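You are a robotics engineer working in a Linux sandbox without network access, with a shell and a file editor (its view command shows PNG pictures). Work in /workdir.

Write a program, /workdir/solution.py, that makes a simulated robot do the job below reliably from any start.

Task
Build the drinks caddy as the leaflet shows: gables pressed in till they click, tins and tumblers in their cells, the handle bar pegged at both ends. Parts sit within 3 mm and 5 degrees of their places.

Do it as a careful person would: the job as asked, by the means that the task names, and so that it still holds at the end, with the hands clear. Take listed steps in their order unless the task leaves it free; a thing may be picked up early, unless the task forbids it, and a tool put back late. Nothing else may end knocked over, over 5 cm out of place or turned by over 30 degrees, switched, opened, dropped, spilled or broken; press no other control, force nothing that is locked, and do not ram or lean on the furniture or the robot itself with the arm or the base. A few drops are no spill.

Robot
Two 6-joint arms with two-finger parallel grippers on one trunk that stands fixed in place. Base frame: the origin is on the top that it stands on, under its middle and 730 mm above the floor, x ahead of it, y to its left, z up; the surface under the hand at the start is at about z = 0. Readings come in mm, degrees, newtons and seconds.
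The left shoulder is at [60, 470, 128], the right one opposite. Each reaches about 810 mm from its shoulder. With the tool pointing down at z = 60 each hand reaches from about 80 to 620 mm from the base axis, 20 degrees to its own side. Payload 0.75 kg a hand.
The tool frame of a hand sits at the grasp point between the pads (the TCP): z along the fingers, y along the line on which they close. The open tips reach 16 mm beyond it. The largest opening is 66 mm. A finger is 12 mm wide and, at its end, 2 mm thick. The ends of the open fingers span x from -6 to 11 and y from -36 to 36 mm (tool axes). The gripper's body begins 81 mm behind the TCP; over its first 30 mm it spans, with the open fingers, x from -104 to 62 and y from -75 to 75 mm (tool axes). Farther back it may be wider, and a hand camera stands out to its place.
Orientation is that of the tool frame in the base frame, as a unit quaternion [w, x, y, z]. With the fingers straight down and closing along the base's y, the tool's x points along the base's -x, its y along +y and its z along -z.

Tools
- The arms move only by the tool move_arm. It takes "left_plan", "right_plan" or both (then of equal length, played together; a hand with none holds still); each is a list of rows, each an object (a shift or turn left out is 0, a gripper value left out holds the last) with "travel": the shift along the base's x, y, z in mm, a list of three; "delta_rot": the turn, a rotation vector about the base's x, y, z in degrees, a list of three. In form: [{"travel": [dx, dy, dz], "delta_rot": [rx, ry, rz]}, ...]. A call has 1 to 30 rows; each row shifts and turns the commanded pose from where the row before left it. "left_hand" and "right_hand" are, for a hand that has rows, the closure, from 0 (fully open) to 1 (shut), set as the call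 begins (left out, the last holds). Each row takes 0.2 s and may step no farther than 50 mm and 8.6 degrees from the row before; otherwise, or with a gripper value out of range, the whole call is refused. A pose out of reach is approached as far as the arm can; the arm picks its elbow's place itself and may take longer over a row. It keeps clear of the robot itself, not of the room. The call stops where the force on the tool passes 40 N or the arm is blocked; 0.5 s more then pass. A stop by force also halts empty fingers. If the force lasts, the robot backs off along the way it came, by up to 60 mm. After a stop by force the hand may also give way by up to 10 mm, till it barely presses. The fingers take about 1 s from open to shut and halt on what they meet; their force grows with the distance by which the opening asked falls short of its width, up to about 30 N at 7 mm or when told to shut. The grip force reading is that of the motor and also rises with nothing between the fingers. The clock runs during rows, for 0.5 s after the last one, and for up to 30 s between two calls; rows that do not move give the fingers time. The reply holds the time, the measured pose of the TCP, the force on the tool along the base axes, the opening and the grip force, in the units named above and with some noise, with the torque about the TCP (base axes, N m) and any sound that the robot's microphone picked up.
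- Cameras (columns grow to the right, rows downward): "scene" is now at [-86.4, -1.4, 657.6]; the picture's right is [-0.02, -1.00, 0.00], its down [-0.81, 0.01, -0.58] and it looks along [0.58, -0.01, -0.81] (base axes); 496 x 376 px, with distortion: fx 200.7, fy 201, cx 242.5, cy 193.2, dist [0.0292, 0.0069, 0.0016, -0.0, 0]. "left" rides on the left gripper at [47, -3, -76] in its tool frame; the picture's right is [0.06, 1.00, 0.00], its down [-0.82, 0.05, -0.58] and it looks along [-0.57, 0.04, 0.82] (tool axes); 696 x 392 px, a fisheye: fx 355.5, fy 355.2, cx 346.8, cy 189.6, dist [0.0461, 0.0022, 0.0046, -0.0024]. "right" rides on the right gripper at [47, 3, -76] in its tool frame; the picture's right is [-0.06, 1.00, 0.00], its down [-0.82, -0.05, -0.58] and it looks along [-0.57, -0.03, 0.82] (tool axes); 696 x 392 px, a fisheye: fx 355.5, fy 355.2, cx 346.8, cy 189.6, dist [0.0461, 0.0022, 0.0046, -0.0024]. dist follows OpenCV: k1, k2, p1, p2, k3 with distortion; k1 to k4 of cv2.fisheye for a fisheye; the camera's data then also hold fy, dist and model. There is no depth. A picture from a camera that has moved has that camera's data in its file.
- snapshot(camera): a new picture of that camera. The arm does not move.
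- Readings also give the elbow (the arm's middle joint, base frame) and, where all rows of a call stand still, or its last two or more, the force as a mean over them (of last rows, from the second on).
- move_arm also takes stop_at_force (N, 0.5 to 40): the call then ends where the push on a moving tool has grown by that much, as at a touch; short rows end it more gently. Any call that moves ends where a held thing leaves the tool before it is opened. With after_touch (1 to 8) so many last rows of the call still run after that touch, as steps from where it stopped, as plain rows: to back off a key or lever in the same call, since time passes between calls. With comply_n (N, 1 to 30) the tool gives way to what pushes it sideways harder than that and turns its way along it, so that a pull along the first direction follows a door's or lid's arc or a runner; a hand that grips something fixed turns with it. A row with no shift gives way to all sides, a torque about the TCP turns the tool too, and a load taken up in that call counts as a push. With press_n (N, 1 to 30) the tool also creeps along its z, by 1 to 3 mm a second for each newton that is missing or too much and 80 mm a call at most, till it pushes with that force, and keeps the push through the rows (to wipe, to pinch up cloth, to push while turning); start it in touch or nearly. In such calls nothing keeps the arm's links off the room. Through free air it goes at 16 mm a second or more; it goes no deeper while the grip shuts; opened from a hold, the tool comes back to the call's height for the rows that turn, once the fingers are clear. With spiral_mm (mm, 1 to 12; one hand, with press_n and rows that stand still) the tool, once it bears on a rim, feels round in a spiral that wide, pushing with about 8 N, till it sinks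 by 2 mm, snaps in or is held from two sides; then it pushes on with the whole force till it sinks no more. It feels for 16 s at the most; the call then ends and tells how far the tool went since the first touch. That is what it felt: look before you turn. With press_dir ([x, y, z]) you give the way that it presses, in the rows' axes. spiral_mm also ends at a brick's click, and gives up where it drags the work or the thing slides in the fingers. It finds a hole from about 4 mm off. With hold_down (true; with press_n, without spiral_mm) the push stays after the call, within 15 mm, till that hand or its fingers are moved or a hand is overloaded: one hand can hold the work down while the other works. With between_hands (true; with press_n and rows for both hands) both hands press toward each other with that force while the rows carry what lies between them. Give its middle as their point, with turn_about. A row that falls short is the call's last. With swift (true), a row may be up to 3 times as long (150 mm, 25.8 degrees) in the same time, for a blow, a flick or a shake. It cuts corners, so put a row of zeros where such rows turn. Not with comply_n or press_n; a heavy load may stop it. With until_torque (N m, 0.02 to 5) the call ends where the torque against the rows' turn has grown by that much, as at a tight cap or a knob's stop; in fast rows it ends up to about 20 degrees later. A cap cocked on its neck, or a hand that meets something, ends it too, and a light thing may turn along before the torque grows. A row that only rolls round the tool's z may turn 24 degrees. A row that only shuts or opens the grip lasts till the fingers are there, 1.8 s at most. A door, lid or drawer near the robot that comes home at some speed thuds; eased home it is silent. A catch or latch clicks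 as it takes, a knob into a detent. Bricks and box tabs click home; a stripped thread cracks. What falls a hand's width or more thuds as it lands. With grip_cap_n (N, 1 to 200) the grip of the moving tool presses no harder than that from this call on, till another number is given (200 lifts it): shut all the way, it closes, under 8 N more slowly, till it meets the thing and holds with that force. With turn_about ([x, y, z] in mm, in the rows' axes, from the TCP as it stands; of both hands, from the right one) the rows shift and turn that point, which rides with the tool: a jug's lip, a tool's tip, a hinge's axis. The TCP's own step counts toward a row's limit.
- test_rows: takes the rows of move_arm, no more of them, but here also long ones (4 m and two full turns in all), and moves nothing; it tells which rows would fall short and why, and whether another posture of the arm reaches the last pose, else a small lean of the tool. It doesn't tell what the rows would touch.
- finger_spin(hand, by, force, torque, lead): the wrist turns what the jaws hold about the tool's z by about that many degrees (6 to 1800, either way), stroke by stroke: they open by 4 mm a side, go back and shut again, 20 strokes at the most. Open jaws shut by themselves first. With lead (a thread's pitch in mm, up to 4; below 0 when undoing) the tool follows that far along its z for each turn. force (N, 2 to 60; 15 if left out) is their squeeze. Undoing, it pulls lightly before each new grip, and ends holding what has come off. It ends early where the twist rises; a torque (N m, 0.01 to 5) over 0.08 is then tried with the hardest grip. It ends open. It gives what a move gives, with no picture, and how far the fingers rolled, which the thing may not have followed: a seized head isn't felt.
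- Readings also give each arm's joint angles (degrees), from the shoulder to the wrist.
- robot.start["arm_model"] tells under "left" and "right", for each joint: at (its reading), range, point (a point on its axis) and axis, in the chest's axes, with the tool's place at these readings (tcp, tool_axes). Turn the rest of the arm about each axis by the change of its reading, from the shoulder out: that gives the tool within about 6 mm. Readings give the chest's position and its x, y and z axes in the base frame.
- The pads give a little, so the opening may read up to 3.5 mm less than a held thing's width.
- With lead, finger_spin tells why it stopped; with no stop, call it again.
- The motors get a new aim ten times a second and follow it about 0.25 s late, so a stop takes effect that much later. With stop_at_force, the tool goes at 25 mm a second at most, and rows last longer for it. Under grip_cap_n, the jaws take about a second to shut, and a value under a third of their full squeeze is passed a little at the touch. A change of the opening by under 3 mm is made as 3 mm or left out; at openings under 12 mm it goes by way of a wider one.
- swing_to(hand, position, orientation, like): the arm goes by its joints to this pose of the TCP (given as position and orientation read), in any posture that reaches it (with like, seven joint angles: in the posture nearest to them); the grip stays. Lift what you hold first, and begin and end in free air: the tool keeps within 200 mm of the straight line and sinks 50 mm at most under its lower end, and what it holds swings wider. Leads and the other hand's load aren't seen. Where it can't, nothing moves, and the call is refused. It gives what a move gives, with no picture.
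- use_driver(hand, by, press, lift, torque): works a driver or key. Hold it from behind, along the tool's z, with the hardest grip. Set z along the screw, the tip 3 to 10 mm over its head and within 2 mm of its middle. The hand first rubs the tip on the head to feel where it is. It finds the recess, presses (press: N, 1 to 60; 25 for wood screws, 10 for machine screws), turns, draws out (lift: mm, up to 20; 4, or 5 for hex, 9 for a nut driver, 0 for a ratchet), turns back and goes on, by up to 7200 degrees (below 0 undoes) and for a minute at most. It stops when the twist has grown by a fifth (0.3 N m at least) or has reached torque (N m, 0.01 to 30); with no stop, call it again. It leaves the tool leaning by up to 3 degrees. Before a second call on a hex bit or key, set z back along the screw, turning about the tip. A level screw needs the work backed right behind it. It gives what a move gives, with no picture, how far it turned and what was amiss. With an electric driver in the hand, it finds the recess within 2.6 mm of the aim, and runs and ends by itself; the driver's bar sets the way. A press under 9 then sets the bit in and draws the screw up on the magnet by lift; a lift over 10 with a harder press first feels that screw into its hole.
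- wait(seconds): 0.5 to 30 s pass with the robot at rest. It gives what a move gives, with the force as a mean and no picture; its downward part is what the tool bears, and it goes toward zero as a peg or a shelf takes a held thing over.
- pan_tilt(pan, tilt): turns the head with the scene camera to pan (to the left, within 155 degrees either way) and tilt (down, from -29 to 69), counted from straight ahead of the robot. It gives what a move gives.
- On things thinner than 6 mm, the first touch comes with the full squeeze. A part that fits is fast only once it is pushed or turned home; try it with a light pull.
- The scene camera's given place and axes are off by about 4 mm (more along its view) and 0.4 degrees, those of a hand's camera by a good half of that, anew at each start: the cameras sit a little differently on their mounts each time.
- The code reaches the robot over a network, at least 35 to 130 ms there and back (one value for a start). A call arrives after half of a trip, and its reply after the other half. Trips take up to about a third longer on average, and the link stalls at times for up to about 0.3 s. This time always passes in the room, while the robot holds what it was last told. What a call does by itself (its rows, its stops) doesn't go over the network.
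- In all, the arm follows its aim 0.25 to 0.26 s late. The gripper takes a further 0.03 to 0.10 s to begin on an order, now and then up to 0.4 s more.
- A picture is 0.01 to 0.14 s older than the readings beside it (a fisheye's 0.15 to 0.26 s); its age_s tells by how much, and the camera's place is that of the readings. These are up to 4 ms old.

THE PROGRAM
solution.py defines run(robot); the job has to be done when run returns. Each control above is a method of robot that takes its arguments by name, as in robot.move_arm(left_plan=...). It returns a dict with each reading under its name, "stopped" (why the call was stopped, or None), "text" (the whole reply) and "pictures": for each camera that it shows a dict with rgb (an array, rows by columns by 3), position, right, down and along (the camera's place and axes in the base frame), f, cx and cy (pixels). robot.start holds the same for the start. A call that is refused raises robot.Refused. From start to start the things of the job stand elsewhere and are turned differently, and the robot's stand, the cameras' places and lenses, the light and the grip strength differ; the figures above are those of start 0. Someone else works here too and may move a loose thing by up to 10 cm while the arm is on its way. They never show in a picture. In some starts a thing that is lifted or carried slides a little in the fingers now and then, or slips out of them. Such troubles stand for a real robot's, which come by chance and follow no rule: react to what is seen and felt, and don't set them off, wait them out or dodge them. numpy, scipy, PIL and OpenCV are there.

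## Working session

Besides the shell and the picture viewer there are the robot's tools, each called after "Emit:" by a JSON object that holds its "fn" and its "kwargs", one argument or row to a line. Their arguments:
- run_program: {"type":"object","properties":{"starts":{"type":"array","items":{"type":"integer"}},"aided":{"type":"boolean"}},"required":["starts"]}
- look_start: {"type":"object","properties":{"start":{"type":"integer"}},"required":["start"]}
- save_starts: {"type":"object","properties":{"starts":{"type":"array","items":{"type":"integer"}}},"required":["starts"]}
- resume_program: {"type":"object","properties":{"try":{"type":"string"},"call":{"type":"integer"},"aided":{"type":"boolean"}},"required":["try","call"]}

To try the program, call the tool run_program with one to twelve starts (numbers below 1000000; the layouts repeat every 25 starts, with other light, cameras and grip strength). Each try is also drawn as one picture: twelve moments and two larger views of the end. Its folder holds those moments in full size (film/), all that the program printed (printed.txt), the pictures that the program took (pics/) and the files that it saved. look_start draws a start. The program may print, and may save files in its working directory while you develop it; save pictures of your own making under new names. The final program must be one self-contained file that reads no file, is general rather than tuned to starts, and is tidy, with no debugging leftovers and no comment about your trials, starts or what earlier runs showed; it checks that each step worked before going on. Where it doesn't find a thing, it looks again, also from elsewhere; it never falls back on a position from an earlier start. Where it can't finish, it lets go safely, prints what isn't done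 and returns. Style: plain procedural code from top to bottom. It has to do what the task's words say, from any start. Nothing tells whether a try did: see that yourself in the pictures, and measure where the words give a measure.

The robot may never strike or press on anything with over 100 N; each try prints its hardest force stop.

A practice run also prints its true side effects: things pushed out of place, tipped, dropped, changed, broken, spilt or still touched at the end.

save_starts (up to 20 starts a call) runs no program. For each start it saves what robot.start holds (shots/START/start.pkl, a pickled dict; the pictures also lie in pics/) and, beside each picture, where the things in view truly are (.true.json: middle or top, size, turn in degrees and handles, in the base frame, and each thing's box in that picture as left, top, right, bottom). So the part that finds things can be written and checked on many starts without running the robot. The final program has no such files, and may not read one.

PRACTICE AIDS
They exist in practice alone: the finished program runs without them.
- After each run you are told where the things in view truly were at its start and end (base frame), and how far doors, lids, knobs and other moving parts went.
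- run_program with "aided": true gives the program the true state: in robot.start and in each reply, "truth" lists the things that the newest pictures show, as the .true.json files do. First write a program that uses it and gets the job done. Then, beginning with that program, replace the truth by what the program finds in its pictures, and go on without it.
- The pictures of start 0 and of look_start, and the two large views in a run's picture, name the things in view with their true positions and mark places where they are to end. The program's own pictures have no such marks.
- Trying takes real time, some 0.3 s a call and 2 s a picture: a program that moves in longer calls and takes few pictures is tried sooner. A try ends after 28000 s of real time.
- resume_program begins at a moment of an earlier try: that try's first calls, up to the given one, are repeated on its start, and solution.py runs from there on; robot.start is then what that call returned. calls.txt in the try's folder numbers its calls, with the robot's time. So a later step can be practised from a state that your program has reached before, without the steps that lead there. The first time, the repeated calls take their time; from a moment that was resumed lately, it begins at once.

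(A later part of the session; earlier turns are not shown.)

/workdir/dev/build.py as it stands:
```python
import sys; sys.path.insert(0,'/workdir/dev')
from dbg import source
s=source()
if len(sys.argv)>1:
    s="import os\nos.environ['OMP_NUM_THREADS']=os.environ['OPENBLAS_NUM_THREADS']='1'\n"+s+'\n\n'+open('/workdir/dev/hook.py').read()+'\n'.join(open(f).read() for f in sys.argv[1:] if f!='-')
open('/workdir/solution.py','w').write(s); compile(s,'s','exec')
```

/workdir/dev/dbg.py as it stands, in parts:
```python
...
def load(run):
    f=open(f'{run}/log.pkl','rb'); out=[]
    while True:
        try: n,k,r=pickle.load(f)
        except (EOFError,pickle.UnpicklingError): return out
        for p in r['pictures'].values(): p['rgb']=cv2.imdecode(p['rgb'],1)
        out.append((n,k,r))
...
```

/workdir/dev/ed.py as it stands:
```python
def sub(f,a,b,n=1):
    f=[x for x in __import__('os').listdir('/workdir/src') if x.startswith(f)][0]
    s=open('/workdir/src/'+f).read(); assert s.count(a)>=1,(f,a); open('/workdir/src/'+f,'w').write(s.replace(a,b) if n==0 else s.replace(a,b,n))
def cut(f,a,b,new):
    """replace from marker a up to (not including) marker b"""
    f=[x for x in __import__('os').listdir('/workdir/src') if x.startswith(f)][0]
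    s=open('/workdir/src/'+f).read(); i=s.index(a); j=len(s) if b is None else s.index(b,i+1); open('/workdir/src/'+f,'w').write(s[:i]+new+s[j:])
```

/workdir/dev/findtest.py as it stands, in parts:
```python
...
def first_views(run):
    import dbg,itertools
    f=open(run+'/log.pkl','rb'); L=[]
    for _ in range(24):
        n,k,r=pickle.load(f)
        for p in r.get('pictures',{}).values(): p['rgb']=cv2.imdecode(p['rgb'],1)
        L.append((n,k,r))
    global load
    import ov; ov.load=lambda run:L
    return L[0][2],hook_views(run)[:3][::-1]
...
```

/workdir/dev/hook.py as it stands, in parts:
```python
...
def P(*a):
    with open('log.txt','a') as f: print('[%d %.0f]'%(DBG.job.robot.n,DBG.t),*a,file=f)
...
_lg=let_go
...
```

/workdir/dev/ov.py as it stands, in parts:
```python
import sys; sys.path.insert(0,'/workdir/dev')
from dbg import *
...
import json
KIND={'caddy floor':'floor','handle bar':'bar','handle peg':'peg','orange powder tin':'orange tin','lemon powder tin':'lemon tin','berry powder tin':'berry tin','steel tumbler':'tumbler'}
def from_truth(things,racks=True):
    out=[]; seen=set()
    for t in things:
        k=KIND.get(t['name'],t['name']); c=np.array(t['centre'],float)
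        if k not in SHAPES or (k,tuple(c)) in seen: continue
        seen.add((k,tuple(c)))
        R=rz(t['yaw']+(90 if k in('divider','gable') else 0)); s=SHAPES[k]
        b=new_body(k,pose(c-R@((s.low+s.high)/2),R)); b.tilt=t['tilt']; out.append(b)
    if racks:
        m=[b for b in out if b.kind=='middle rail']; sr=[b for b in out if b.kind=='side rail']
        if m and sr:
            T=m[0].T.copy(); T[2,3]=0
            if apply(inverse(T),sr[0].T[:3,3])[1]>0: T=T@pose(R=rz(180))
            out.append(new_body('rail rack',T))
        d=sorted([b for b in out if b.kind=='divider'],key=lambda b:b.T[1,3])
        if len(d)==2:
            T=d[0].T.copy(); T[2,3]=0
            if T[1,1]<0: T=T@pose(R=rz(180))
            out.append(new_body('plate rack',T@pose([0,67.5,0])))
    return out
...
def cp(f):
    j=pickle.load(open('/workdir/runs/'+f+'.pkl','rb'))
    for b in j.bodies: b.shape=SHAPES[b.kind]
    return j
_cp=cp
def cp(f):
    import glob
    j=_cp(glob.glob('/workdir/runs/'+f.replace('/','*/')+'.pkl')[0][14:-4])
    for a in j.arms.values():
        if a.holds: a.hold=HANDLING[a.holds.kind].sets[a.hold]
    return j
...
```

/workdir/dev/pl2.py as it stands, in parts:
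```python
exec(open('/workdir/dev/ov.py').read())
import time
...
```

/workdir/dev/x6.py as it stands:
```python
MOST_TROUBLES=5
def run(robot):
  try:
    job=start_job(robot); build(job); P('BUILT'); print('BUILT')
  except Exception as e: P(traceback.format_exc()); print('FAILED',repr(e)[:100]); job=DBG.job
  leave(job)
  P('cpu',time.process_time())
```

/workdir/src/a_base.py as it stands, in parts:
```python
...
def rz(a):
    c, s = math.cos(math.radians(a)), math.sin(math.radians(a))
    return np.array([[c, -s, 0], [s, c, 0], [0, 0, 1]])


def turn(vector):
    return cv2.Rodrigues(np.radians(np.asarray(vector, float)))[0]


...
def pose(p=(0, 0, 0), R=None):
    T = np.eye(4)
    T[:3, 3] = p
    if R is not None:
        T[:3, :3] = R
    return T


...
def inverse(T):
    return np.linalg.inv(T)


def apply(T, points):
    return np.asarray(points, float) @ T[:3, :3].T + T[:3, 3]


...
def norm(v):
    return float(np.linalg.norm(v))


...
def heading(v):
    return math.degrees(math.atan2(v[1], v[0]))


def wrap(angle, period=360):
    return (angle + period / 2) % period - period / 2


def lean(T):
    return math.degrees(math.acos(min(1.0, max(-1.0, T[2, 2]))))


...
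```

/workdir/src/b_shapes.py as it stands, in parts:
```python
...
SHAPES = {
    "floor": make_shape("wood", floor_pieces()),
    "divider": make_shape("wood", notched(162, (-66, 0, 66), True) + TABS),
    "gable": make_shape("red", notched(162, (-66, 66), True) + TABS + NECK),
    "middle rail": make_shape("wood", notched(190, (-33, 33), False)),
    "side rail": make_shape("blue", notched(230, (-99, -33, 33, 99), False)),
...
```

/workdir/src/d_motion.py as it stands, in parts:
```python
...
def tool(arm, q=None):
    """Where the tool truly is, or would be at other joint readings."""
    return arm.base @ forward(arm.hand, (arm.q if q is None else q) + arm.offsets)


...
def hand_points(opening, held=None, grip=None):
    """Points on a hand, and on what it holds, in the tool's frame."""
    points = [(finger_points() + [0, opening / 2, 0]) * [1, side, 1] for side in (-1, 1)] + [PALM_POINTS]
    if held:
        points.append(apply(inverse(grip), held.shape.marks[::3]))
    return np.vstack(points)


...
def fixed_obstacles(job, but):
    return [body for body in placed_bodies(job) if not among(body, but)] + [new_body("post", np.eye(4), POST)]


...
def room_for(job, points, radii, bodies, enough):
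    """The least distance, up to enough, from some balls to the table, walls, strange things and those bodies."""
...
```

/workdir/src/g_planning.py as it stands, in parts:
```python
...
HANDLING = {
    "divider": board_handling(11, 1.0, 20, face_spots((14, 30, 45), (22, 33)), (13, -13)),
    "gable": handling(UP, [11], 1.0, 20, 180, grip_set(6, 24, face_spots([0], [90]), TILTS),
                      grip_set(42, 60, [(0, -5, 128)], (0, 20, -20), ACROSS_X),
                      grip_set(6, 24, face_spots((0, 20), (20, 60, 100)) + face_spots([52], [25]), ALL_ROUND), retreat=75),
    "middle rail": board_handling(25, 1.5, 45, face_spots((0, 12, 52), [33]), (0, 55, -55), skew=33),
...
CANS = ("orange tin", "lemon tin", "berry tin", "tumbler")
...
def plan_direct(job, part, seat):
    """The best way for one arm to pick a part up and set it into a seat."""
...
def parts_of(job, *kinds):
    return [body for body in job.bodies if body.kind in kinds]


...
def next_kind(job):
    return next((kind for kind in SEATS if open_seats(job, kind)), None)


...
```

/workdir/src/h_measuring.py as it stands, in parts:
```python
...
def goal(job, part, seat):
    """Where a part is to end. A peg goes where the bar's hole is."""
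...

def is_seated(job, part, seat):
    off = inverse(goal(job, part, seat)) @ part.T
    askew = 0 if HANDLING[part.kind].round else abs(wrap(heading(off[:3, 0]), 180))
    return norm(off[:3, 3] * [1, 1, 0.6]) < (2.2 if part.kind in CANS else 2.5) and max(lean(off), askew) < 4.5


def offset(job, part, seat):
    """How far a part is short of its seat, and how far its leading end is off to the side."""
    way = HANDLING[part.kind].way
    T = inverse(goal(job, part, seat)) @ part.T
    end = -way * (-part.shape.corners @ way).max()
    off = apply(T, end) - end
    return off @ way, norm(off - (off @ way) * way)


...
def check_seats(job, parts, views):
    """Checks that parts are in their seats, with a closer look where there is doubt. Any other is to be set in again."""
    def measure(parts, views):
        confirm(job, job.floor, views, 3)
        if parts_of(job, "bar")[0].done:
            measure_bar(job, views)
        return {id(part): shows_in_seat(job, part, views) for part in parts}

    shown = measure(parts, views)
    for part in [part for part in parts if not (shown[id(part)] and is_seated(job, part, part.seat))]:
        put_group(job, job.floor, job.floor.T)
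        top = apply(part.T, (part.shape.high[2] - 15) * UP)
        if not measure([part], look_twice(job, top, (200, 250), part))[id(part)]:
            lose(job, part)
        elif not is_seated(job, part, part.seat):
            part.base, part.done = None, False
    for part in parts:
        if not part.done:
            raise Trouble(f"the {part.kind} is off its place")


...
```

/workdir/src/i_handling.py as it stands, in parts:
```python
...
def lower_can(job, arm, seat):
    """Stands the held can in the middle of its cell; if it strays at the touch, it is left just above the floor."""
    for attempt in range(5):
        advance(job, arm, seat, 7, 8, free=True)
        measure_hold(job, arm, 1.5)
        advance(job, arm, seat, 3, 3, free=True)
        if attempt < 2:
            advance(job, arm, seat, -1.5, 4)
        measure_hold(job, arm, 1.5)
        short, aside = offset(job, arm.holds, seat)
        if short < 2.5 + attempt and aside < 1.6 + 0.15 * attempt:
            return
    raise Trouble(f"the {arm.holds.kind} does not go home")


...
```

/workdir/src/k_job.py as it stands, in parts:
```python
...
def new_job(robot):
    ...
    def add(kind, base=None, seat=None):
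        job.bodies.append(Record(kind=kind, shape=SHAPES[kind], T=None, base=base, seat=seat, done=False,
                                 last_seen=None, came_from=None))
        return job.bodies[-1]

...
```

View /workdir/v/a.png

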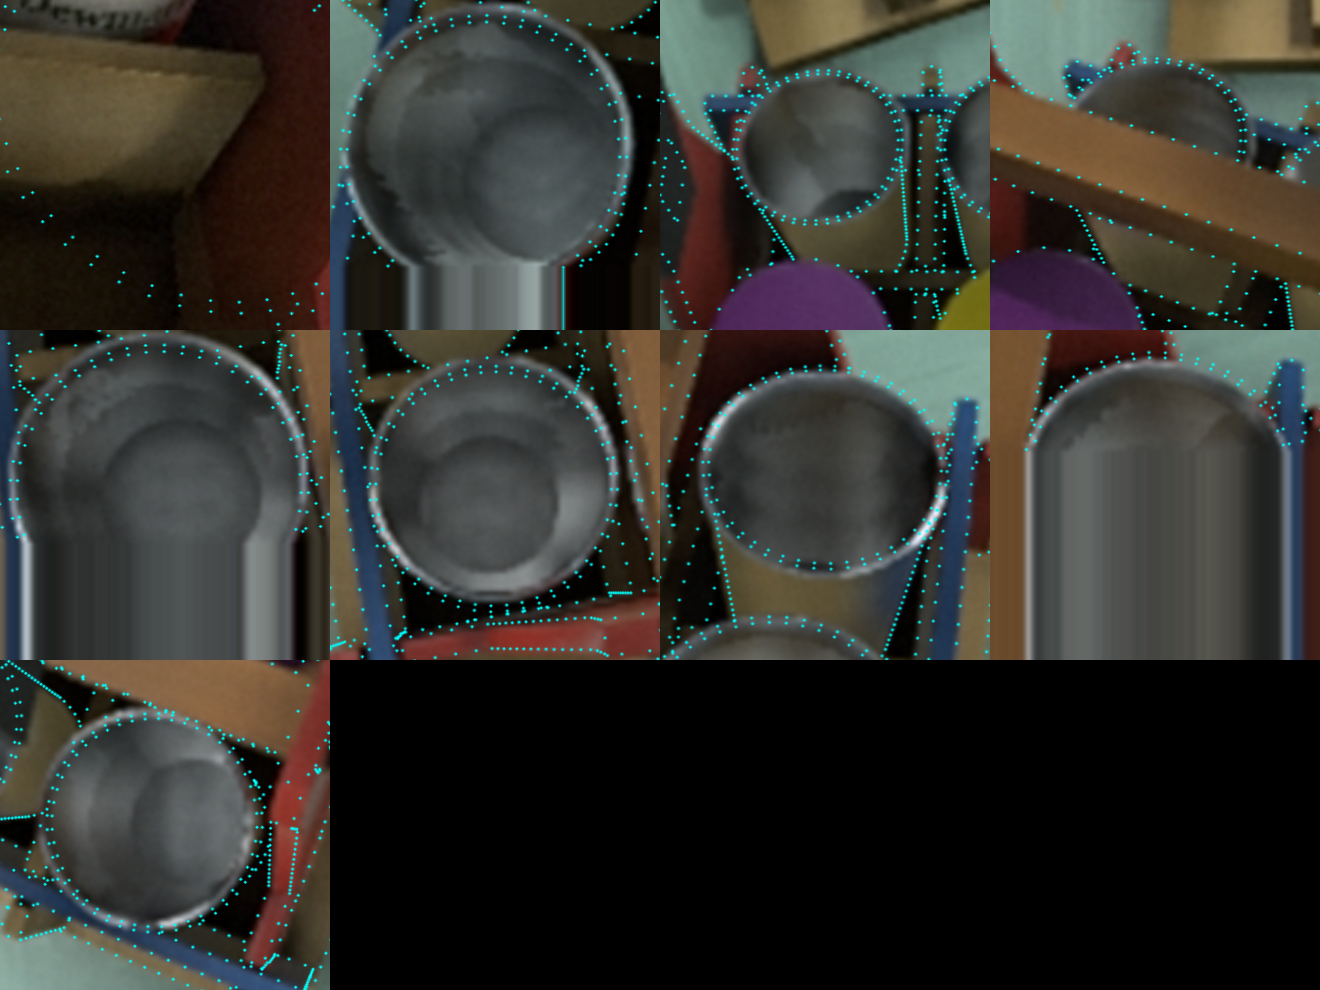

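```bash
cd /workdir && cat > /tmp/a.py <<'E'
import sys,glob; sys.path.insert(0,'/workdir/dev')
from ov import *
import os
for run in sorted(glob.glob('runs/0[345]*')):
    if not os.path.exists(run+'/log.pkl') or 'BUILT' not in open(run+'/printed.txt').read(): continue
    f=open(run+'/log.pkl','rb'); first=pickle.load(f)
    if 'truth' not in first[2]: continue
    tr={}
    while True:
        try: n,k,r=pickle.load(f)
        except Exception: break
        if 't' in r: t=r['t']
        th=r.get('truth') if isinstance(r,dict) else None
        if not th: continue
        if isinstance(th,dict): th=th.get('things') or sum(th.values(),[])
        F=[x for x in th if x['name']=='caddy floor']; M=[x for x in th if x['name']=='middle rail']
        if not F: continue
        T=pose(F[0]['centre'],rz(F[0]['yaw']))
        for x in th:
            if ('tin' in x['name'] or 'tumbler' in x['name']) and x['centre'][2] in (54,56):
                p=apply(inverse(T),np.array(x['centre'],float)); c=(round(p[0]/66)*66,int(np.sign(p[1]))*33)
                if abs(p[0])<80 and abs(p[1])<45: tr.setdefault((x['name'][-3:],c),[]).append((t,*(p[:2]-c),x['yaw']-F[0]['yaw']))
    out=[]
    for k,v in tr.items():
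        v=np.array(v); v=v[v[:,0]>v[0,0]+25]
        if len(v)>8: out.append(f"{k[0]} {v[:4,1:3].mean(0).round(1)}>{v[-4:,1:3].mean(0).round(1)} {int(wrap(v[-1,3]-v[0,3]))}")
    print(run[5:],' | '.join(out).replace('  ',' '))
E
python /tmp/a.py | tail -12
```

```text
050_start155 tin [-0.4 0.6]>[-0.4 0.6] 0 | tin [0.4 0.6]>[0.4 0.6] 0 | tin [-0.2 -1. ]>[-0.2 -1. ] 0 | ler [0.2 1. ]>[0.2 1. ] 0 | ler [-1.7 -0.1]>[-1.7 -0.1] 0 | ler [-0.5 -0.9]>[-0.5 -0.9] 0
050_start158 tin [0.4 2.1]>[1.1 2.2] 0 | tin [0.5 1.6]>[1.2 0.6] 1 | tin [0.5 1.1]>[1.1 0. ] 1 | ler [0.3 0. ]>[-0.1 0.2] 1 | ler [-2.  1.2]>[-2.6 1.1] 0 | ler [-0.7 -0.1]>[-0.3 -1.1] 1
```

```bash
cd /workdir && cat > dev/endchk.py <<'E'
import sys,re,numpy as np
def check(n,pts):
    # pts: floor, div, side, div, side, mid, gable, 6 cans (x,y each)
    p=np.array(pts,float).reshape(-1,2); c=p[:6].mean(0)
    u=(p[6]-c)*99; d=p[1]-p[3]; u+=d*33*np.sign(d@u); s=p[2]-p[4]; s=np.array([s[1],-s[0]]); u+=s*66*np.sign(s@u); u/=np.linalg.norm(u)
    q=(p[7:]-c)@np.array([u,[-u[1],u[0]]]).T; seat=np.c_[np.round(q[:,0]/66)*66,np.sign(q[:,1])*33]
    print(n,np.linalg.norm(q-seat,axis=1).round(1))
for l in sys.stdin:
    v=[float(x) for x in l.split()]
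    if v: check(int(v[0]),v[1:])
E
python dev/endchk.py <<'E'
160 251 3 272 29 304 -38 231 -23 199 43 251 3 312 81 185 -29 225 23 265 77 319 35 236 -69 278 -16
161 210 3 217 36 275 -9 204 -29 145 16 211 4 191 -94 166 -55 178 9 191 74 242 -3 256 62 229 -68
162 198 80 204 113 133 93 191 48 263 67 198 80 217 178 243 138 231 74 217 9 178 152 153 22 166 86
163 214 61 194 35 267 21 235 88 162 101 215 61 154 -18 148 29 188 82 226 134 240 40 281 93 201 -10
164 186 59 193 91 251 45 179 27 121 73 186 59 207 156 138 -1 154 66 168 130 203 -13 233 117 218 52
165 216 18 235 45 162 55 198 -10 271 -19 216 18 272 100 152 -19 190 34 224 90 244 -2 207 -54 281 54
167 228 37 212 8 170 69 244 66 286 5 229 37 276 124 167 -4 200 54 230 112 257 22 224 -36 291 81
168 214 -22 193 -49 266 -63 234 4 162 19 214 -23 152 -101 149 -55 188 -2 228 49 241 -41 200 -94 281 8
169 210 42 194 14 268 11 226 72 152 75 210 42 161 -44 150 -1 181 59 214 116 272 83 206 -30 239 26
E
cat > dev/seats.py <<'E'
import sys,re,glob,ast,numpy as np
for run in sorted(glob.glob('/workdir/runs/'+sys.argv[1]+'*')):
    L=[ast.literal_eval(l[l.index('seats')+6:]) for l in open(run+'/log.txt') if '] seats' in l]
    f=lambda s:' '.join('%.1f'%np.hypot(*x[1][:2]) for x in s if x[0] not in('peg','bar'))
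    one=[s[0] for s in L if len(s)==1]
    print(run[-3:],f(one),'|',' | '.join(f(s) for s in L if len(s)>1))
E
python dev/seats.py 051
```

```text
160 [0.2 0.3 1.9 1.2 1.1 1.5]
161 [0.7 0.8 0.7 0.7 0.6 1.1]
162 [0.5 0.8 0.4 0.7 0.4 0.8]
163 [0.3 0.8 2.4 1.3 0.6 1.4]
164 [3.1 0.3 0.6 1.4 0.9 0.3]
165 [0.7 2.5 2.3 1.4 1.4 0.3]
167 [1.  1.3 1.7 0.9 1.4 3. ]
168 [2.2 0.1 1.2 2.1 1.2 1.3]
169 [2.3 0.3 0.8 1.6 1.2 0.6]
160 0.5 0.2 2.0 0.9 0.8 0.9 | 0.9 0.3 2.0 0.4 1.0 0.2 | 1.0 0.5 1.7 1.9 1.6 2.1
161 1.1 0.4 1.3 0.7 0.6 1.1 | 1.8 1.3 0.8 0.5 1.1 0.6 | 1.3 0.7 0.9 0.9 1.7 0.5
162 0.7 0.6 1.3 0.7 0.8 0.6 | 1.3 0.5 1.4 1.3 1.2 0.7 | 0.9 1.1 0.6 1.0 0.7 1.5 | 1.1 1.0 0.7 1.3 0.9 1.3
163 0.7 1.1 1.7 2.1 1.0 0.6 | 0.6 1.3 2.1 1.7 0.4 1.0 | 0.8 1.3 1.9 1.1 1.0 1.3
164 1.9 1.0 1.4 0.3 0.3 1.3 | 2.0 1.1 1.0 1.4 1.1 0.5 | 2.5 0.4 1.2 1.8 0.9 0.9
165 0.3 2.0 0.9 1.2 0.5 0.2 | 0.7 2.1 1.0 1.4 1.3 0.9 | 0.5 2.1 1.3 1.7 1.3 0.6
166 2.0 1.2 1.0 0.8 1.9 1.6 1.4 | 1.3 1.2 0.5 1.6 1.8 1.0 | 0.0 0.4 0.7 3.1 1.4 0.6 | 1.9 0.3 0.5 0.9 0.8 4.8
167 1.4 0.9 1.3 0.8 1.9 0.4 | 0.7 1.0 1.1 0.3 0.7 1.6 | 1.1 1.4 1.6 0.4 1.5 1.6
168 1.7 0.5 1.1 0.9 0.4 0.6 | 2.1 0.3 1.7 1.5 1.3 2.2 | 2.2 0.5 1.7 0.8 0.1 1.5 | 2.2 0.4 1.7 0.7 0.6 1.3
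169 2.1 0.6 0.9 0.8 1.2 0.4 | 1.8 0.7 1.3 0.9 0.9 0.3 | 2.0 0.8 0.7 1.0 1.1 0.6
```

```bash
cd /workdir && python - <<'E'
import re,glob,ast,numpy as np
for run in sorted(glob.glob('/workdir/runs/051*')):
    L=[re.sub(r'\s+',' ',l).replace('[ ','[') for l in open(run+'/log.txt') if ' fit ' not in l]
    for i,l in enumerate(L):
        if '] seats' in l:
            s=ast.literal_eval(l[l.index('seats')+6:])
            if len(s)==1 and s[0][0] not in('peg','bar') and np.hypot(*s[0][1][:2])>1.65:
                print(run[-3:],s); print('\n'.join('   '+x[x.index(']')+2:][:110] for x in L[i-5:i]))
E
grep -n -B1 -A12 "^def advance\|^def measure_hold" dev/hook.py | head -60
```

```text
160 [('ber', [-0.1, 2.0, 0.2])]
   at 7 [0.2 -0.6 6.6 -0.2 0. -0.1] [-5.8 10.9 -3. ] 
   held moved [-0.1 0.1 0.1 -0.2 0.1 -0. ] floor [-0. -0.2 -0.4] 
   at 3 [0.5 0.1 3. 0.1 0. 0. ] [1. -2.4 3.6] 
   held moved [0. 0. -0. -0.2 -0.1 0. ] floor [-0.1 0. -0. ] 
   let go 51.4 -> 64.8 
163 [('ber', [-1.7, 0.4, -0.0])]
   held moved [-0. 0. -0.2 -0.7 -0.1 -0. ] floor [-0.1 0.3 0.1] 
   at 3 [-0.1 -0.3 3.5 0.1 -0. 0. ] [-4.2 8.5 -3.2] 
   at -1.5 [0.9 0.7 0.5 0.2 -0.2 0.2] [0.3 -2.5 9. ] 
   held moved [-0.1 0.1 0.1 -0.4 -0.2 0. ] floor [-0. 0.1 0.5] 
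   let go 51.2 -> 64.0 
163 [('tum', [1.5, 1.4, -0.7])]
   held moved [0.8 0.3 -5.8 -0.4 2.3 0.1] floor [0.2 -0. 0.3] 
   at 3 [-0.1 -0.3 1.8 -0. -0.1 -0.1] [-3.7 -10.6 -2. ] 
   at -1.5 [0.6 0.6 0.4 0.2 -0.1 -0.1] [-0.3 1.9 9.5] 
   held moved [0.5 0. -0.7 -0.1 1.1 -0.1] floor [0.1 0.1 -0.5] 
   let go 50.4 -> 63.2 
164 [('ora', [-0.7, -1.8, -0.6])]
   held moved [0.5 0.1 -0.5 0.3 -0.4 0.1] floor [-0.2 -0.1 0.2] 
   at 3 [0.7 0.7 2.7 -0.1 0. 0.2] [0.5 0. 1.8] 
   at -1.5 [2.8 0.8 -0.3 -0.1 -0.5 0.3] [2.7 -5.6 7.3] 
   held moved [0.1 0. -0.3 0.3 -1.5 0.1] floor [0.1 -0.1 -0. ] 
   let go 51.1 -> 64.2 
165 [('lem', [1.2, -1.6, -0.4])]
   at 7 [0.3 0.7 7.2 0.1 -0.1 -0. ] [-0.9 3.9 -6.3] 
   held moved [0.1 0. -0.2 0.1 -0.4 -0. ] floor [-0.3 -0. 0.4] 
   at 3 [0.3 0.6 3.7 0.2 -0.3 0. ] [1.9 -6.5 0.8] 
   held moved [0. -0. 0.1 0. 0.1 -0.1] floor [0.4 0.1 -0.2] 
   let go 51.7 -> 64.5 
166 [('ora', [-2.0, -0.4, 0.4])]
   held moved [0.3 0. -0.2 0.1 0.7 0.1] floor [0.2 -0.2 0.1] 
   at 3 [-0.5 0. 3.2 0.2 -0.3 -0.3] [0.9 -1.8 2.2] 
   at -1.5 [-1.2 -0.4 -0.3 0.2 0.3 0.2] [-0.6 -0.4 9. ] 
   held moved [-0.1 0. 0.1 0.1 0.1 -0. ] floor [0. -0.1 -0.1] 
   let go 51.5 -> 64.6 
166 [('tum', [-1.5, 1.2, 0.9])]
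   held moved [-0.3 0.3 0.3 -0.5 -1.1 0.1] floor [-0.1 0.1 -0.2] 
   at 3 [0.4 0.6 1.7 0.3 0.2 0.1] [-2.1 -7.4 0.4] 
   at -1.5 [0.4 0.5 1.7 0.2 0.2 0.1] [-1.2 -2. 6.7] 
   held moved [0. -0. 0. -0.5 -0.2 0.1] floor [0.2 0. 0.3] 
   let go 50.7 -> 63.7 
167 [('tum', [1.7, 0.9, 0.6])]
   held moved [-0. -0. -0.2 0.4 0.7 -0. ] floor [0.2 -0.1 -0. ] 
   at 3 [-0.6 0.7 3.3 0. 0.1 0.2] [6.3 12.6 -0.5] 
   at -1.5 [-1. 0.8 2.3 0.2 0.2 0.2] [2.6 4.3 1.9] 
   held moved [-0. -0. 0. 0.3 0. 0. ] floor [0.1 0. -0. ] 
   let go 51.0 -> 63.9 
168 [('ora', [1.3, -1.1, -0.3])]
   held moved [0.8 -0. -0.2 0.2 0.9 0. ] floor [-0.3 0.2 0.2] 
   at 3 [0.4 0.9 4.3 0.1 -0.3 -0.2] [-1.3 10.9 -2.7] 
   at -1.5 [1. 0.5 -0.3 0.1 -0.2 -0.2] [0.2 1.1 3.4] 
   held moved [-0.2 -0.2 0. 0.2 -0.4 0. ] floor [0.4 -0.2 0.1] 
   let go 51.0 -> 64.1 
169 [('ora', [1.4, -1.5, -0.3])]
   held moved [0.2 0.2 -0.3 -0. -0.9 -0. ] floor [0.2 0.1 0.3] 
   at 3 [-0.7 -0.7 0.6 -0.1 0.5 -0.3] [1.5 -11.5 -2.4] 
   at -1.5 [0.6 -0.4 0.5 -0. -0.3 -0.1] [1.4 -11. -0.2] 
   held moved [0.2 -0. -0. 0.1 -0.1 -0. ] floor [-0.2 -0.1 -0.4] 
   let go 51.4 -> 64.4 
99-_advance=advance
100:def advance(job,arm,seat,short,pace,free=False):
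101-    r=_advance(job,arm,seat,short,pace,free); P('  at',short,rel(job,arm.holds,seat),arm.force); DBG.seat=seat; return r
102-_bear=bear_on
103-def bear_on(job,arm,q,force):
104-    r=_bear(job,arm,q,force); P('  bear',force,rel(job,arm.holds,DBG.seat),arm.force); return r
105-_mh=measure_hold
106:def measure_hold(job,arm,doubt):
107-    g=arm.grip; f=job.floor.T; r=_mh(job,arm,doubt); P('  held moved',gap(g,arm.grip).round(1),'floor',gap(f,job.floor.T).round(1)[:3],true_state(job,arm.holds)); return r
108-_grasp=grasp
109-def grasp(job,arm,part,hold,grip):
110-    P('grasp',part.kind,arm.hand,hold.width,(part.T[:3,3]).round(1),'lean %.0f'%lean(part.T),'tool',(part.T@grip)[:3,2]); g=_grasp(job,arm,part,hold,grip); P('  got',gap(grip,g).round(1),arm.opening); return g
111-def true_state(job,part):
112-    th=job.robot.last.get('truth')
113-    if not th: return ''
114-    if isinstance(th,dict): th=th.get('things') or sum(th.values(),[])
115-    c=apply(part.T,(part.shape.low+part.shape.high)/2); t=min(th,key=lambda t:norm(c-t['centre']))
116-    return 'TRUE %s %s tilt %s believed %s'%(t['name'],t['centre'],t['tilt'],c.round(1))
117-_cs=check_seats
118-def check_seats(job,parts,views):
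```

```bash
cd /workdir && cat > /tmp/a.py <<'E'
import sys,glob; sys.path.insert(0,'/workdir/dev')
from ov import *
for run in sorted(glob.glob('runs/051*'))[::2]:
    for f in sorted(glob.glob(run+'/cp_*.pkl'),key=lambda f:int(f.split('_')[-1][:-4])):
        job=cp(f[5:-4])
        if next_kind(job)=='bar': break
    out=[]
    for op in (66,60):
        row=[]
        for can in parts_of(job,*CANS):
            HANDLING[can.kind].sets[0].opening=op
            p=plan_direct(job,can,can.seat)
            if p:
                pts=apply(can.T@p.turn@p.grip,hand_points(op)); room=room_for(job,pts,np.zeros(len(pts)),fixed_obstacles(job,[can]),10)
            row.append('%d(%.0f)'%(p.cost,room) if p else '-')
        out.append(' '.join(row))
    print(run[-3:],' | '.join(out),flush=True)
E
time python /tmp/a.py; sed -n 117,135p dev/hook.py; grep -n -A4 "^def rel\|^def let_go" dev/hook.py
```

```text
160 17(7) 19(7) 14(9) 24(7) 16(7) 28(7) | 16(8) 17(9) 14(9) 24(7) 15(8) 27(7)
162 12(8) 14(8) 22(6) 14(7) 22(6) 15(7) | 12(9) 14(9) 21(7) 13(7) 22(6) 14(8)
164 20(7) 15(6) 11(8) 20(7) 15(7) 15(8) | 18(8) 15(7) 11(8) 19(8) 13(8) 15(8)
166 14(6) 14(8) 21(7) 29(6) 15(8) 18(7) | 13(7) 14(8) 19(8) 29(6) 14(8) 16(9)
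168 15(7) 20(6) 15(9) 15(7) 29(6) 18(7) | 13(8) 20(6) 15(9) 14(8) 28(7) 17(7)
_cs=check_seats
def check_seats(job,parts,views):
    try: _cs(job,parts,views)
    finally:
        if parts and job.floor.T is not None: P('seats',[(b.kind[:3],b.T is not None and (b.T-goal(job,b,b.seat))[:3,3].round(1).tolist()) for b in parts])

def upgrade(job):
    for k,v in dict(stand=job.floor.T,clicked=False,empty_spots=[]).items(): vars(job).setdefault(k,v)
    for b in job.bodies: vars(b).setdefault('came_from',None)

_fm=find_missing
def find_missing(job,kind):
    try: _fm(job,kind)
    except Trouble as t: P('TROUBLE',kind,t,'find'); raise
_sb=slide_bar
def slide_bar(job,arm,seat,short,distance):
    b=parts_of(job,'bar')[0]; x=b.seat[0,3]; _sb(job,arm,seat,short,distance); P('  slide bar %.1f -> %.1f'%(x,b.seat[0,3]),arm.force)
_mb=measure_bar
def measure_bar(job,views):
97:def rel(job,part,seat):
98-    T=inverse(goal(job,part,seat))@part.T; return np.r_[T[:3,3],turn_vector(T[:3,:3])].round(1)
99-_advance=advance
100-def advance(job,arm,seat,short,pace,free=False):
101-    r=_advance(job,arm,seat,short,pace,free); P('  at',short,rel(job,arm.holds,seat),arm.force); DBG.seat=seat; return r
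--
141:def let_go(job,arm,retreat):
142-    o=arm.opening; _lg(job,arm,retreat); P('  let go %.1f -> %.1f'%(o,arm.opening))
real	0m59.461s
user	0m58.350s
sys	0m0.170s
```

```bash
cd /workdir && python - <<'E'
import sys; sys.path.insert(0,'/workdir/dev')
from ed import *
cut('h_','def is_seated(','def offset(','''def is_seated(job, part, seat):
    """Whether a part is in a seat. A can has to be well within the limit so long as it is easy to set it anew."""
    off, most = inverse(goal(job, part, seat)) @ part.T, 2.5
    askew = 0 if HANDLING[part.kind].round else abs(wrap(heading(off[:3, 0]), 180))
    if part.kind in CANS:
        most = 3.0 if parts_of(job, "bar")[0].done else min(2.6, 1.7 + 0.3 * part.retakes)
    return norm(off[:3, 3] * [1, 1, 0.6]) < most and max(lean(off), askew) < 4.5


''')
sub('h_','            part.base, part.done = None, False\n    for part in parts:','            part.base, part.done, part.retakes = None, False, part.retakes + 1\n    for part in parts:')
sub('k_','last_seen=None, came_from=None))','last_seen=None, came_from=None, retakes=0))')
sub('i_','aside < 1.6 + 0.15 * attempt','aside < 1.3 + 0.2 * attempt')
s=open('dev/hook.py').read()
s=s.replace("    o=arm.opening; _lg(job,arm,retreat);","    c=arm.holds\n    if c and c.kind in CANS and c.done: P('  release',(c.T-goal(job,c,c.seat))[:3,3].round(1).tolist(),np.degrees(c.T[:2,2]).round(1).tolist(),tool(arm)[:2,1].round(2).tolist(),arm.force.round().tolist())\n    o=arm.opening; _lg(job,arm,retreat);")
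s=s.replace("vars(b).setdefault('came_from',None)","vars(b).setdefault('came_from',None); vars(b).setdefault('retakes',0)")
s=s.replace("round(1).tolist()) for b in parts])","round(1).tolist()) for b in parts]); P('  trueseats',true_seats(job,parts))")
s+='''
def true_seats(job,parts):
    th=job.robot.last.get('truth')
    if not th: return ''
    if isinstance(th,dict): th=th.get('things') or sum(th.values(),[])
    F=[t for t in th if t['name']=='caddy floor']
    if not F: return ''
    F=F[0]; c=np.mean([t['centre'][:2] for t in th if t['name'] in('caddy floor','middle rail')],0); yaw=heading(job.floor.T[:3,0]); yaw+=wrap(F['yaw']-yaw,180); out=[]
    for b in parts:
        if b.kind in CANS:
            p=c+(rz(yaw)@b.seat[:3,3])[:2]; t=min(th,key=lambda t:norm(p-t['centre'][:2])); out.append((t['centre'][:2]-p).round(1).tolist())
    return out
'''
open('dev/hook.py','w').write(s)
s=open('dev/ov.py').read()
s=s.replace("    for b in j.bodies: b.shape=SHAPES[b.kind]\n","    for b in j.bodies: b.shape=SHAPES[b.kind]; vars(b).setdefault('retakes',0)\n")
open('dev/ov.py','w').write(s)
E
python dev/lint.py; for r in 160 161 162 163 164 165 167 168; do echo == $r; grep -B${N:-2} TROUBLE runs/051_start$r/log.txt | grep -v "checkpoint\|^--" | sed -E 's/ +/ /g; s/\x27//g' | cut -c1-125 | head -14; done
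```

```text
unused ['FINGER', 'FINGERTIP', 'RIM_SECTION', 'angle']
long 
dups []
== 160
[65 181] got [ 0.5 0. -0.3 0. 0.2 0. ] 5.2
[67 187] STOP stopped in row 15 (left hand): the held thing left the tool; the commanded pose is now the measured one
[67 187] TROUBLE divider the divider slipped out of the fingers [set_in, arrive, reach, travel]
[527 1055] fit 151 measure_hold tu:67 all:77 err 2.1 firm 0.18
[527 1055] held moved [-0.6 -0.4 -8.5 0.8 -1.1 0. ] floor [ 0. 0.9 -0.6] 
[527 1055] TROUBLE tumbler the tumbler has slid in the fingers [set_in, arrive]
== 161
[383 788] fit 108 confirm le:67 all:67 err 0.3 firm 0.40
[383 788] grasp lemon tin left 53 [350. 199.4 -1. ] lean 0 tool [ 0. 0. -1.]
[384 789] TROUBLE lemon tin a pose is out of the left arms reach [pick_up, take, seize, grasp]
[423 863] fit 123 confirm be:66 all:66 err 0.3 firm 0.43
[423 863] grasp berry tin left 53 [384. 441.2 -1.4] lean 0 tool [ 0. 0. -1.]
[424 865] TROUBLE berry tin a pose is out of the left arms reach [pick_up, take, seize, grasp]
[640 1234] plan (right, 49) 6.5s
[642 1246] fit 193 confirm pe:22 all:22 err 1.5 firm 0.04
[642 1246] TROUBLE peg the peg is gone from its place [pick_up, take, seize, confirm]
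== 162
[245 495] got [ 0.3 -0. 0.7 0. 0.2 -0. ] 4.7
[246 497] STOP stopped in row 8 (right hand): the held thing left the tool; the commanded pose is now the measured one
[246 497] TROUBLE side rail the side rail slipped out of the fingers [pick_up, take, go, follow]
[250 505] plan (right, 33) 0.3s
[252 522] fit 76 confirm si:29 all:29 err 3.0 firm 0.07
[252 522] TROUBLE side rail the side rail is gone from its place [pick_up, take, seize, confirm]
[609 1188] fit 182 confirm ba:3 all:3 err 1.2 firm 0.01
[609 1188] fit 183 confirm ba:89 all:89 err 0.2 firm 0.89
[609 1188] TROUBLE bar the bar is not where it was [pick_up, take, seize, confirm]
== 163
[326 615] fit 97 measure_hold or:31 all:75 err 1.6 firm 0.11
[326 615] held moved [ 1.1 -0.4 19.3 1.1 0.9 0. ] floor [-0.1 0.2 0.3] 
[326 615] TROUBLE orange tin the orange tin has slid in the fingers [set_in, arrive]
== 164
[615 1171] plan (right, 22) 1.6s
[618 1182] fit 196 confirm pe:16 all:16 err 0.6 firm 0.04
[618 1182] TROUBLE peg the peg is gone from its place [pick_up, take, seize, confirm]
== 165
[398 760] fit 113 confirm le:63 all:63 err 0.7 firm 0.33
[398 760] fit 114 confirm le:65 all:65 err 0.3 firm 0.44
[398 760] TROUBLE lemon tin the lemon tin is out of reach with this grip [pick_up, take, seize]
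[590 1072] got [-1. 0. -1. 0. 0.3 0. ] 51.8
[591 1075] STOP stopped in row 7 (right hand): the held thing left the tool; the commanded pose is now the measured one
[591 1075] TROUBLE tumbler the tumbler slipped out of the fingers [pick_up, take, go, follow]
== 167
[525 957] fit 155 confirm tu:6 all:6 err 0.3 firm 0.00
[525 957] fit 156 confirm tu:84 all:84 err 0.4 firm 0.78
[525 957] TROUBLE tumbler the tumbler is not where it was [pick_up, take, seize, confirm]
[680 1193] fit 210 measure_bar ba:82 all:82 err 0.2 firm 0.73
[680 1193] bar 5.3 -> 5.0
[680 1193] TROUBLE peg the peg has turned in the fingers [set_in, arrive, measure_hold, measure_hold]
[708 1227] plan (right, 22) 0.9s
[710 1235] fit 223 confirm pe:0 all:0 err 0.1 firm 0.00
[710 1235] TROUBLE peg the peg is gone from its place [pick_up, take, seize, confirm]
== 168
[277 579] got [ 0.4 -0. 0.5 -0. -0.1 0. ] 5.0
[278 582] STOP stopped in row 7 (right hand): the held thing left the tool; the commanded pose is now the measured one
[278 582] TROUBLE side rail the side rail slipped out of the fingers [pick_up, take, go, follow]
[336 695] fit 93 measure_hold si:89 all:84 err 1.6 firm 0.83
[336 695] held moved [ 1.7 -0. 6.4 0.3 0.5 0.1] floor [ 0.2 0.4 -0.4] 
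[336 695] TROUBLE side rail the side rail has slid in the fingers [set_in, arrive]
[549 1100] fit 161 confirm tu:61 all:61 err 0.8 firm 0.36
[549 1100] grasp tumbler right 53 [ 595. -400.7 0.2] lean 1 tool [ 0.42 0.28 -0.86]
[556 1112] TROUBLE tumbler the fingers did not get the tumbler [pick_up, take, seize, grasp]
[558 1116] fit 162 confirm tu:18 all:18 err 0.8 firm 0.09
[558 1116] fit 163 confirm tu:62 all:62 err 0.3 firm 0.35
[558 1116] TROUBLE tumbler the tumbler is not where it was [pick_up, take, seize, confirm]
[725 1440] ==== orange tin
[725 1440] plan None 11.3s
```

```bash
cd /workdir && python dev/build.py dev/x6.py && python -c "import solution"
```

```text
(no output)
```

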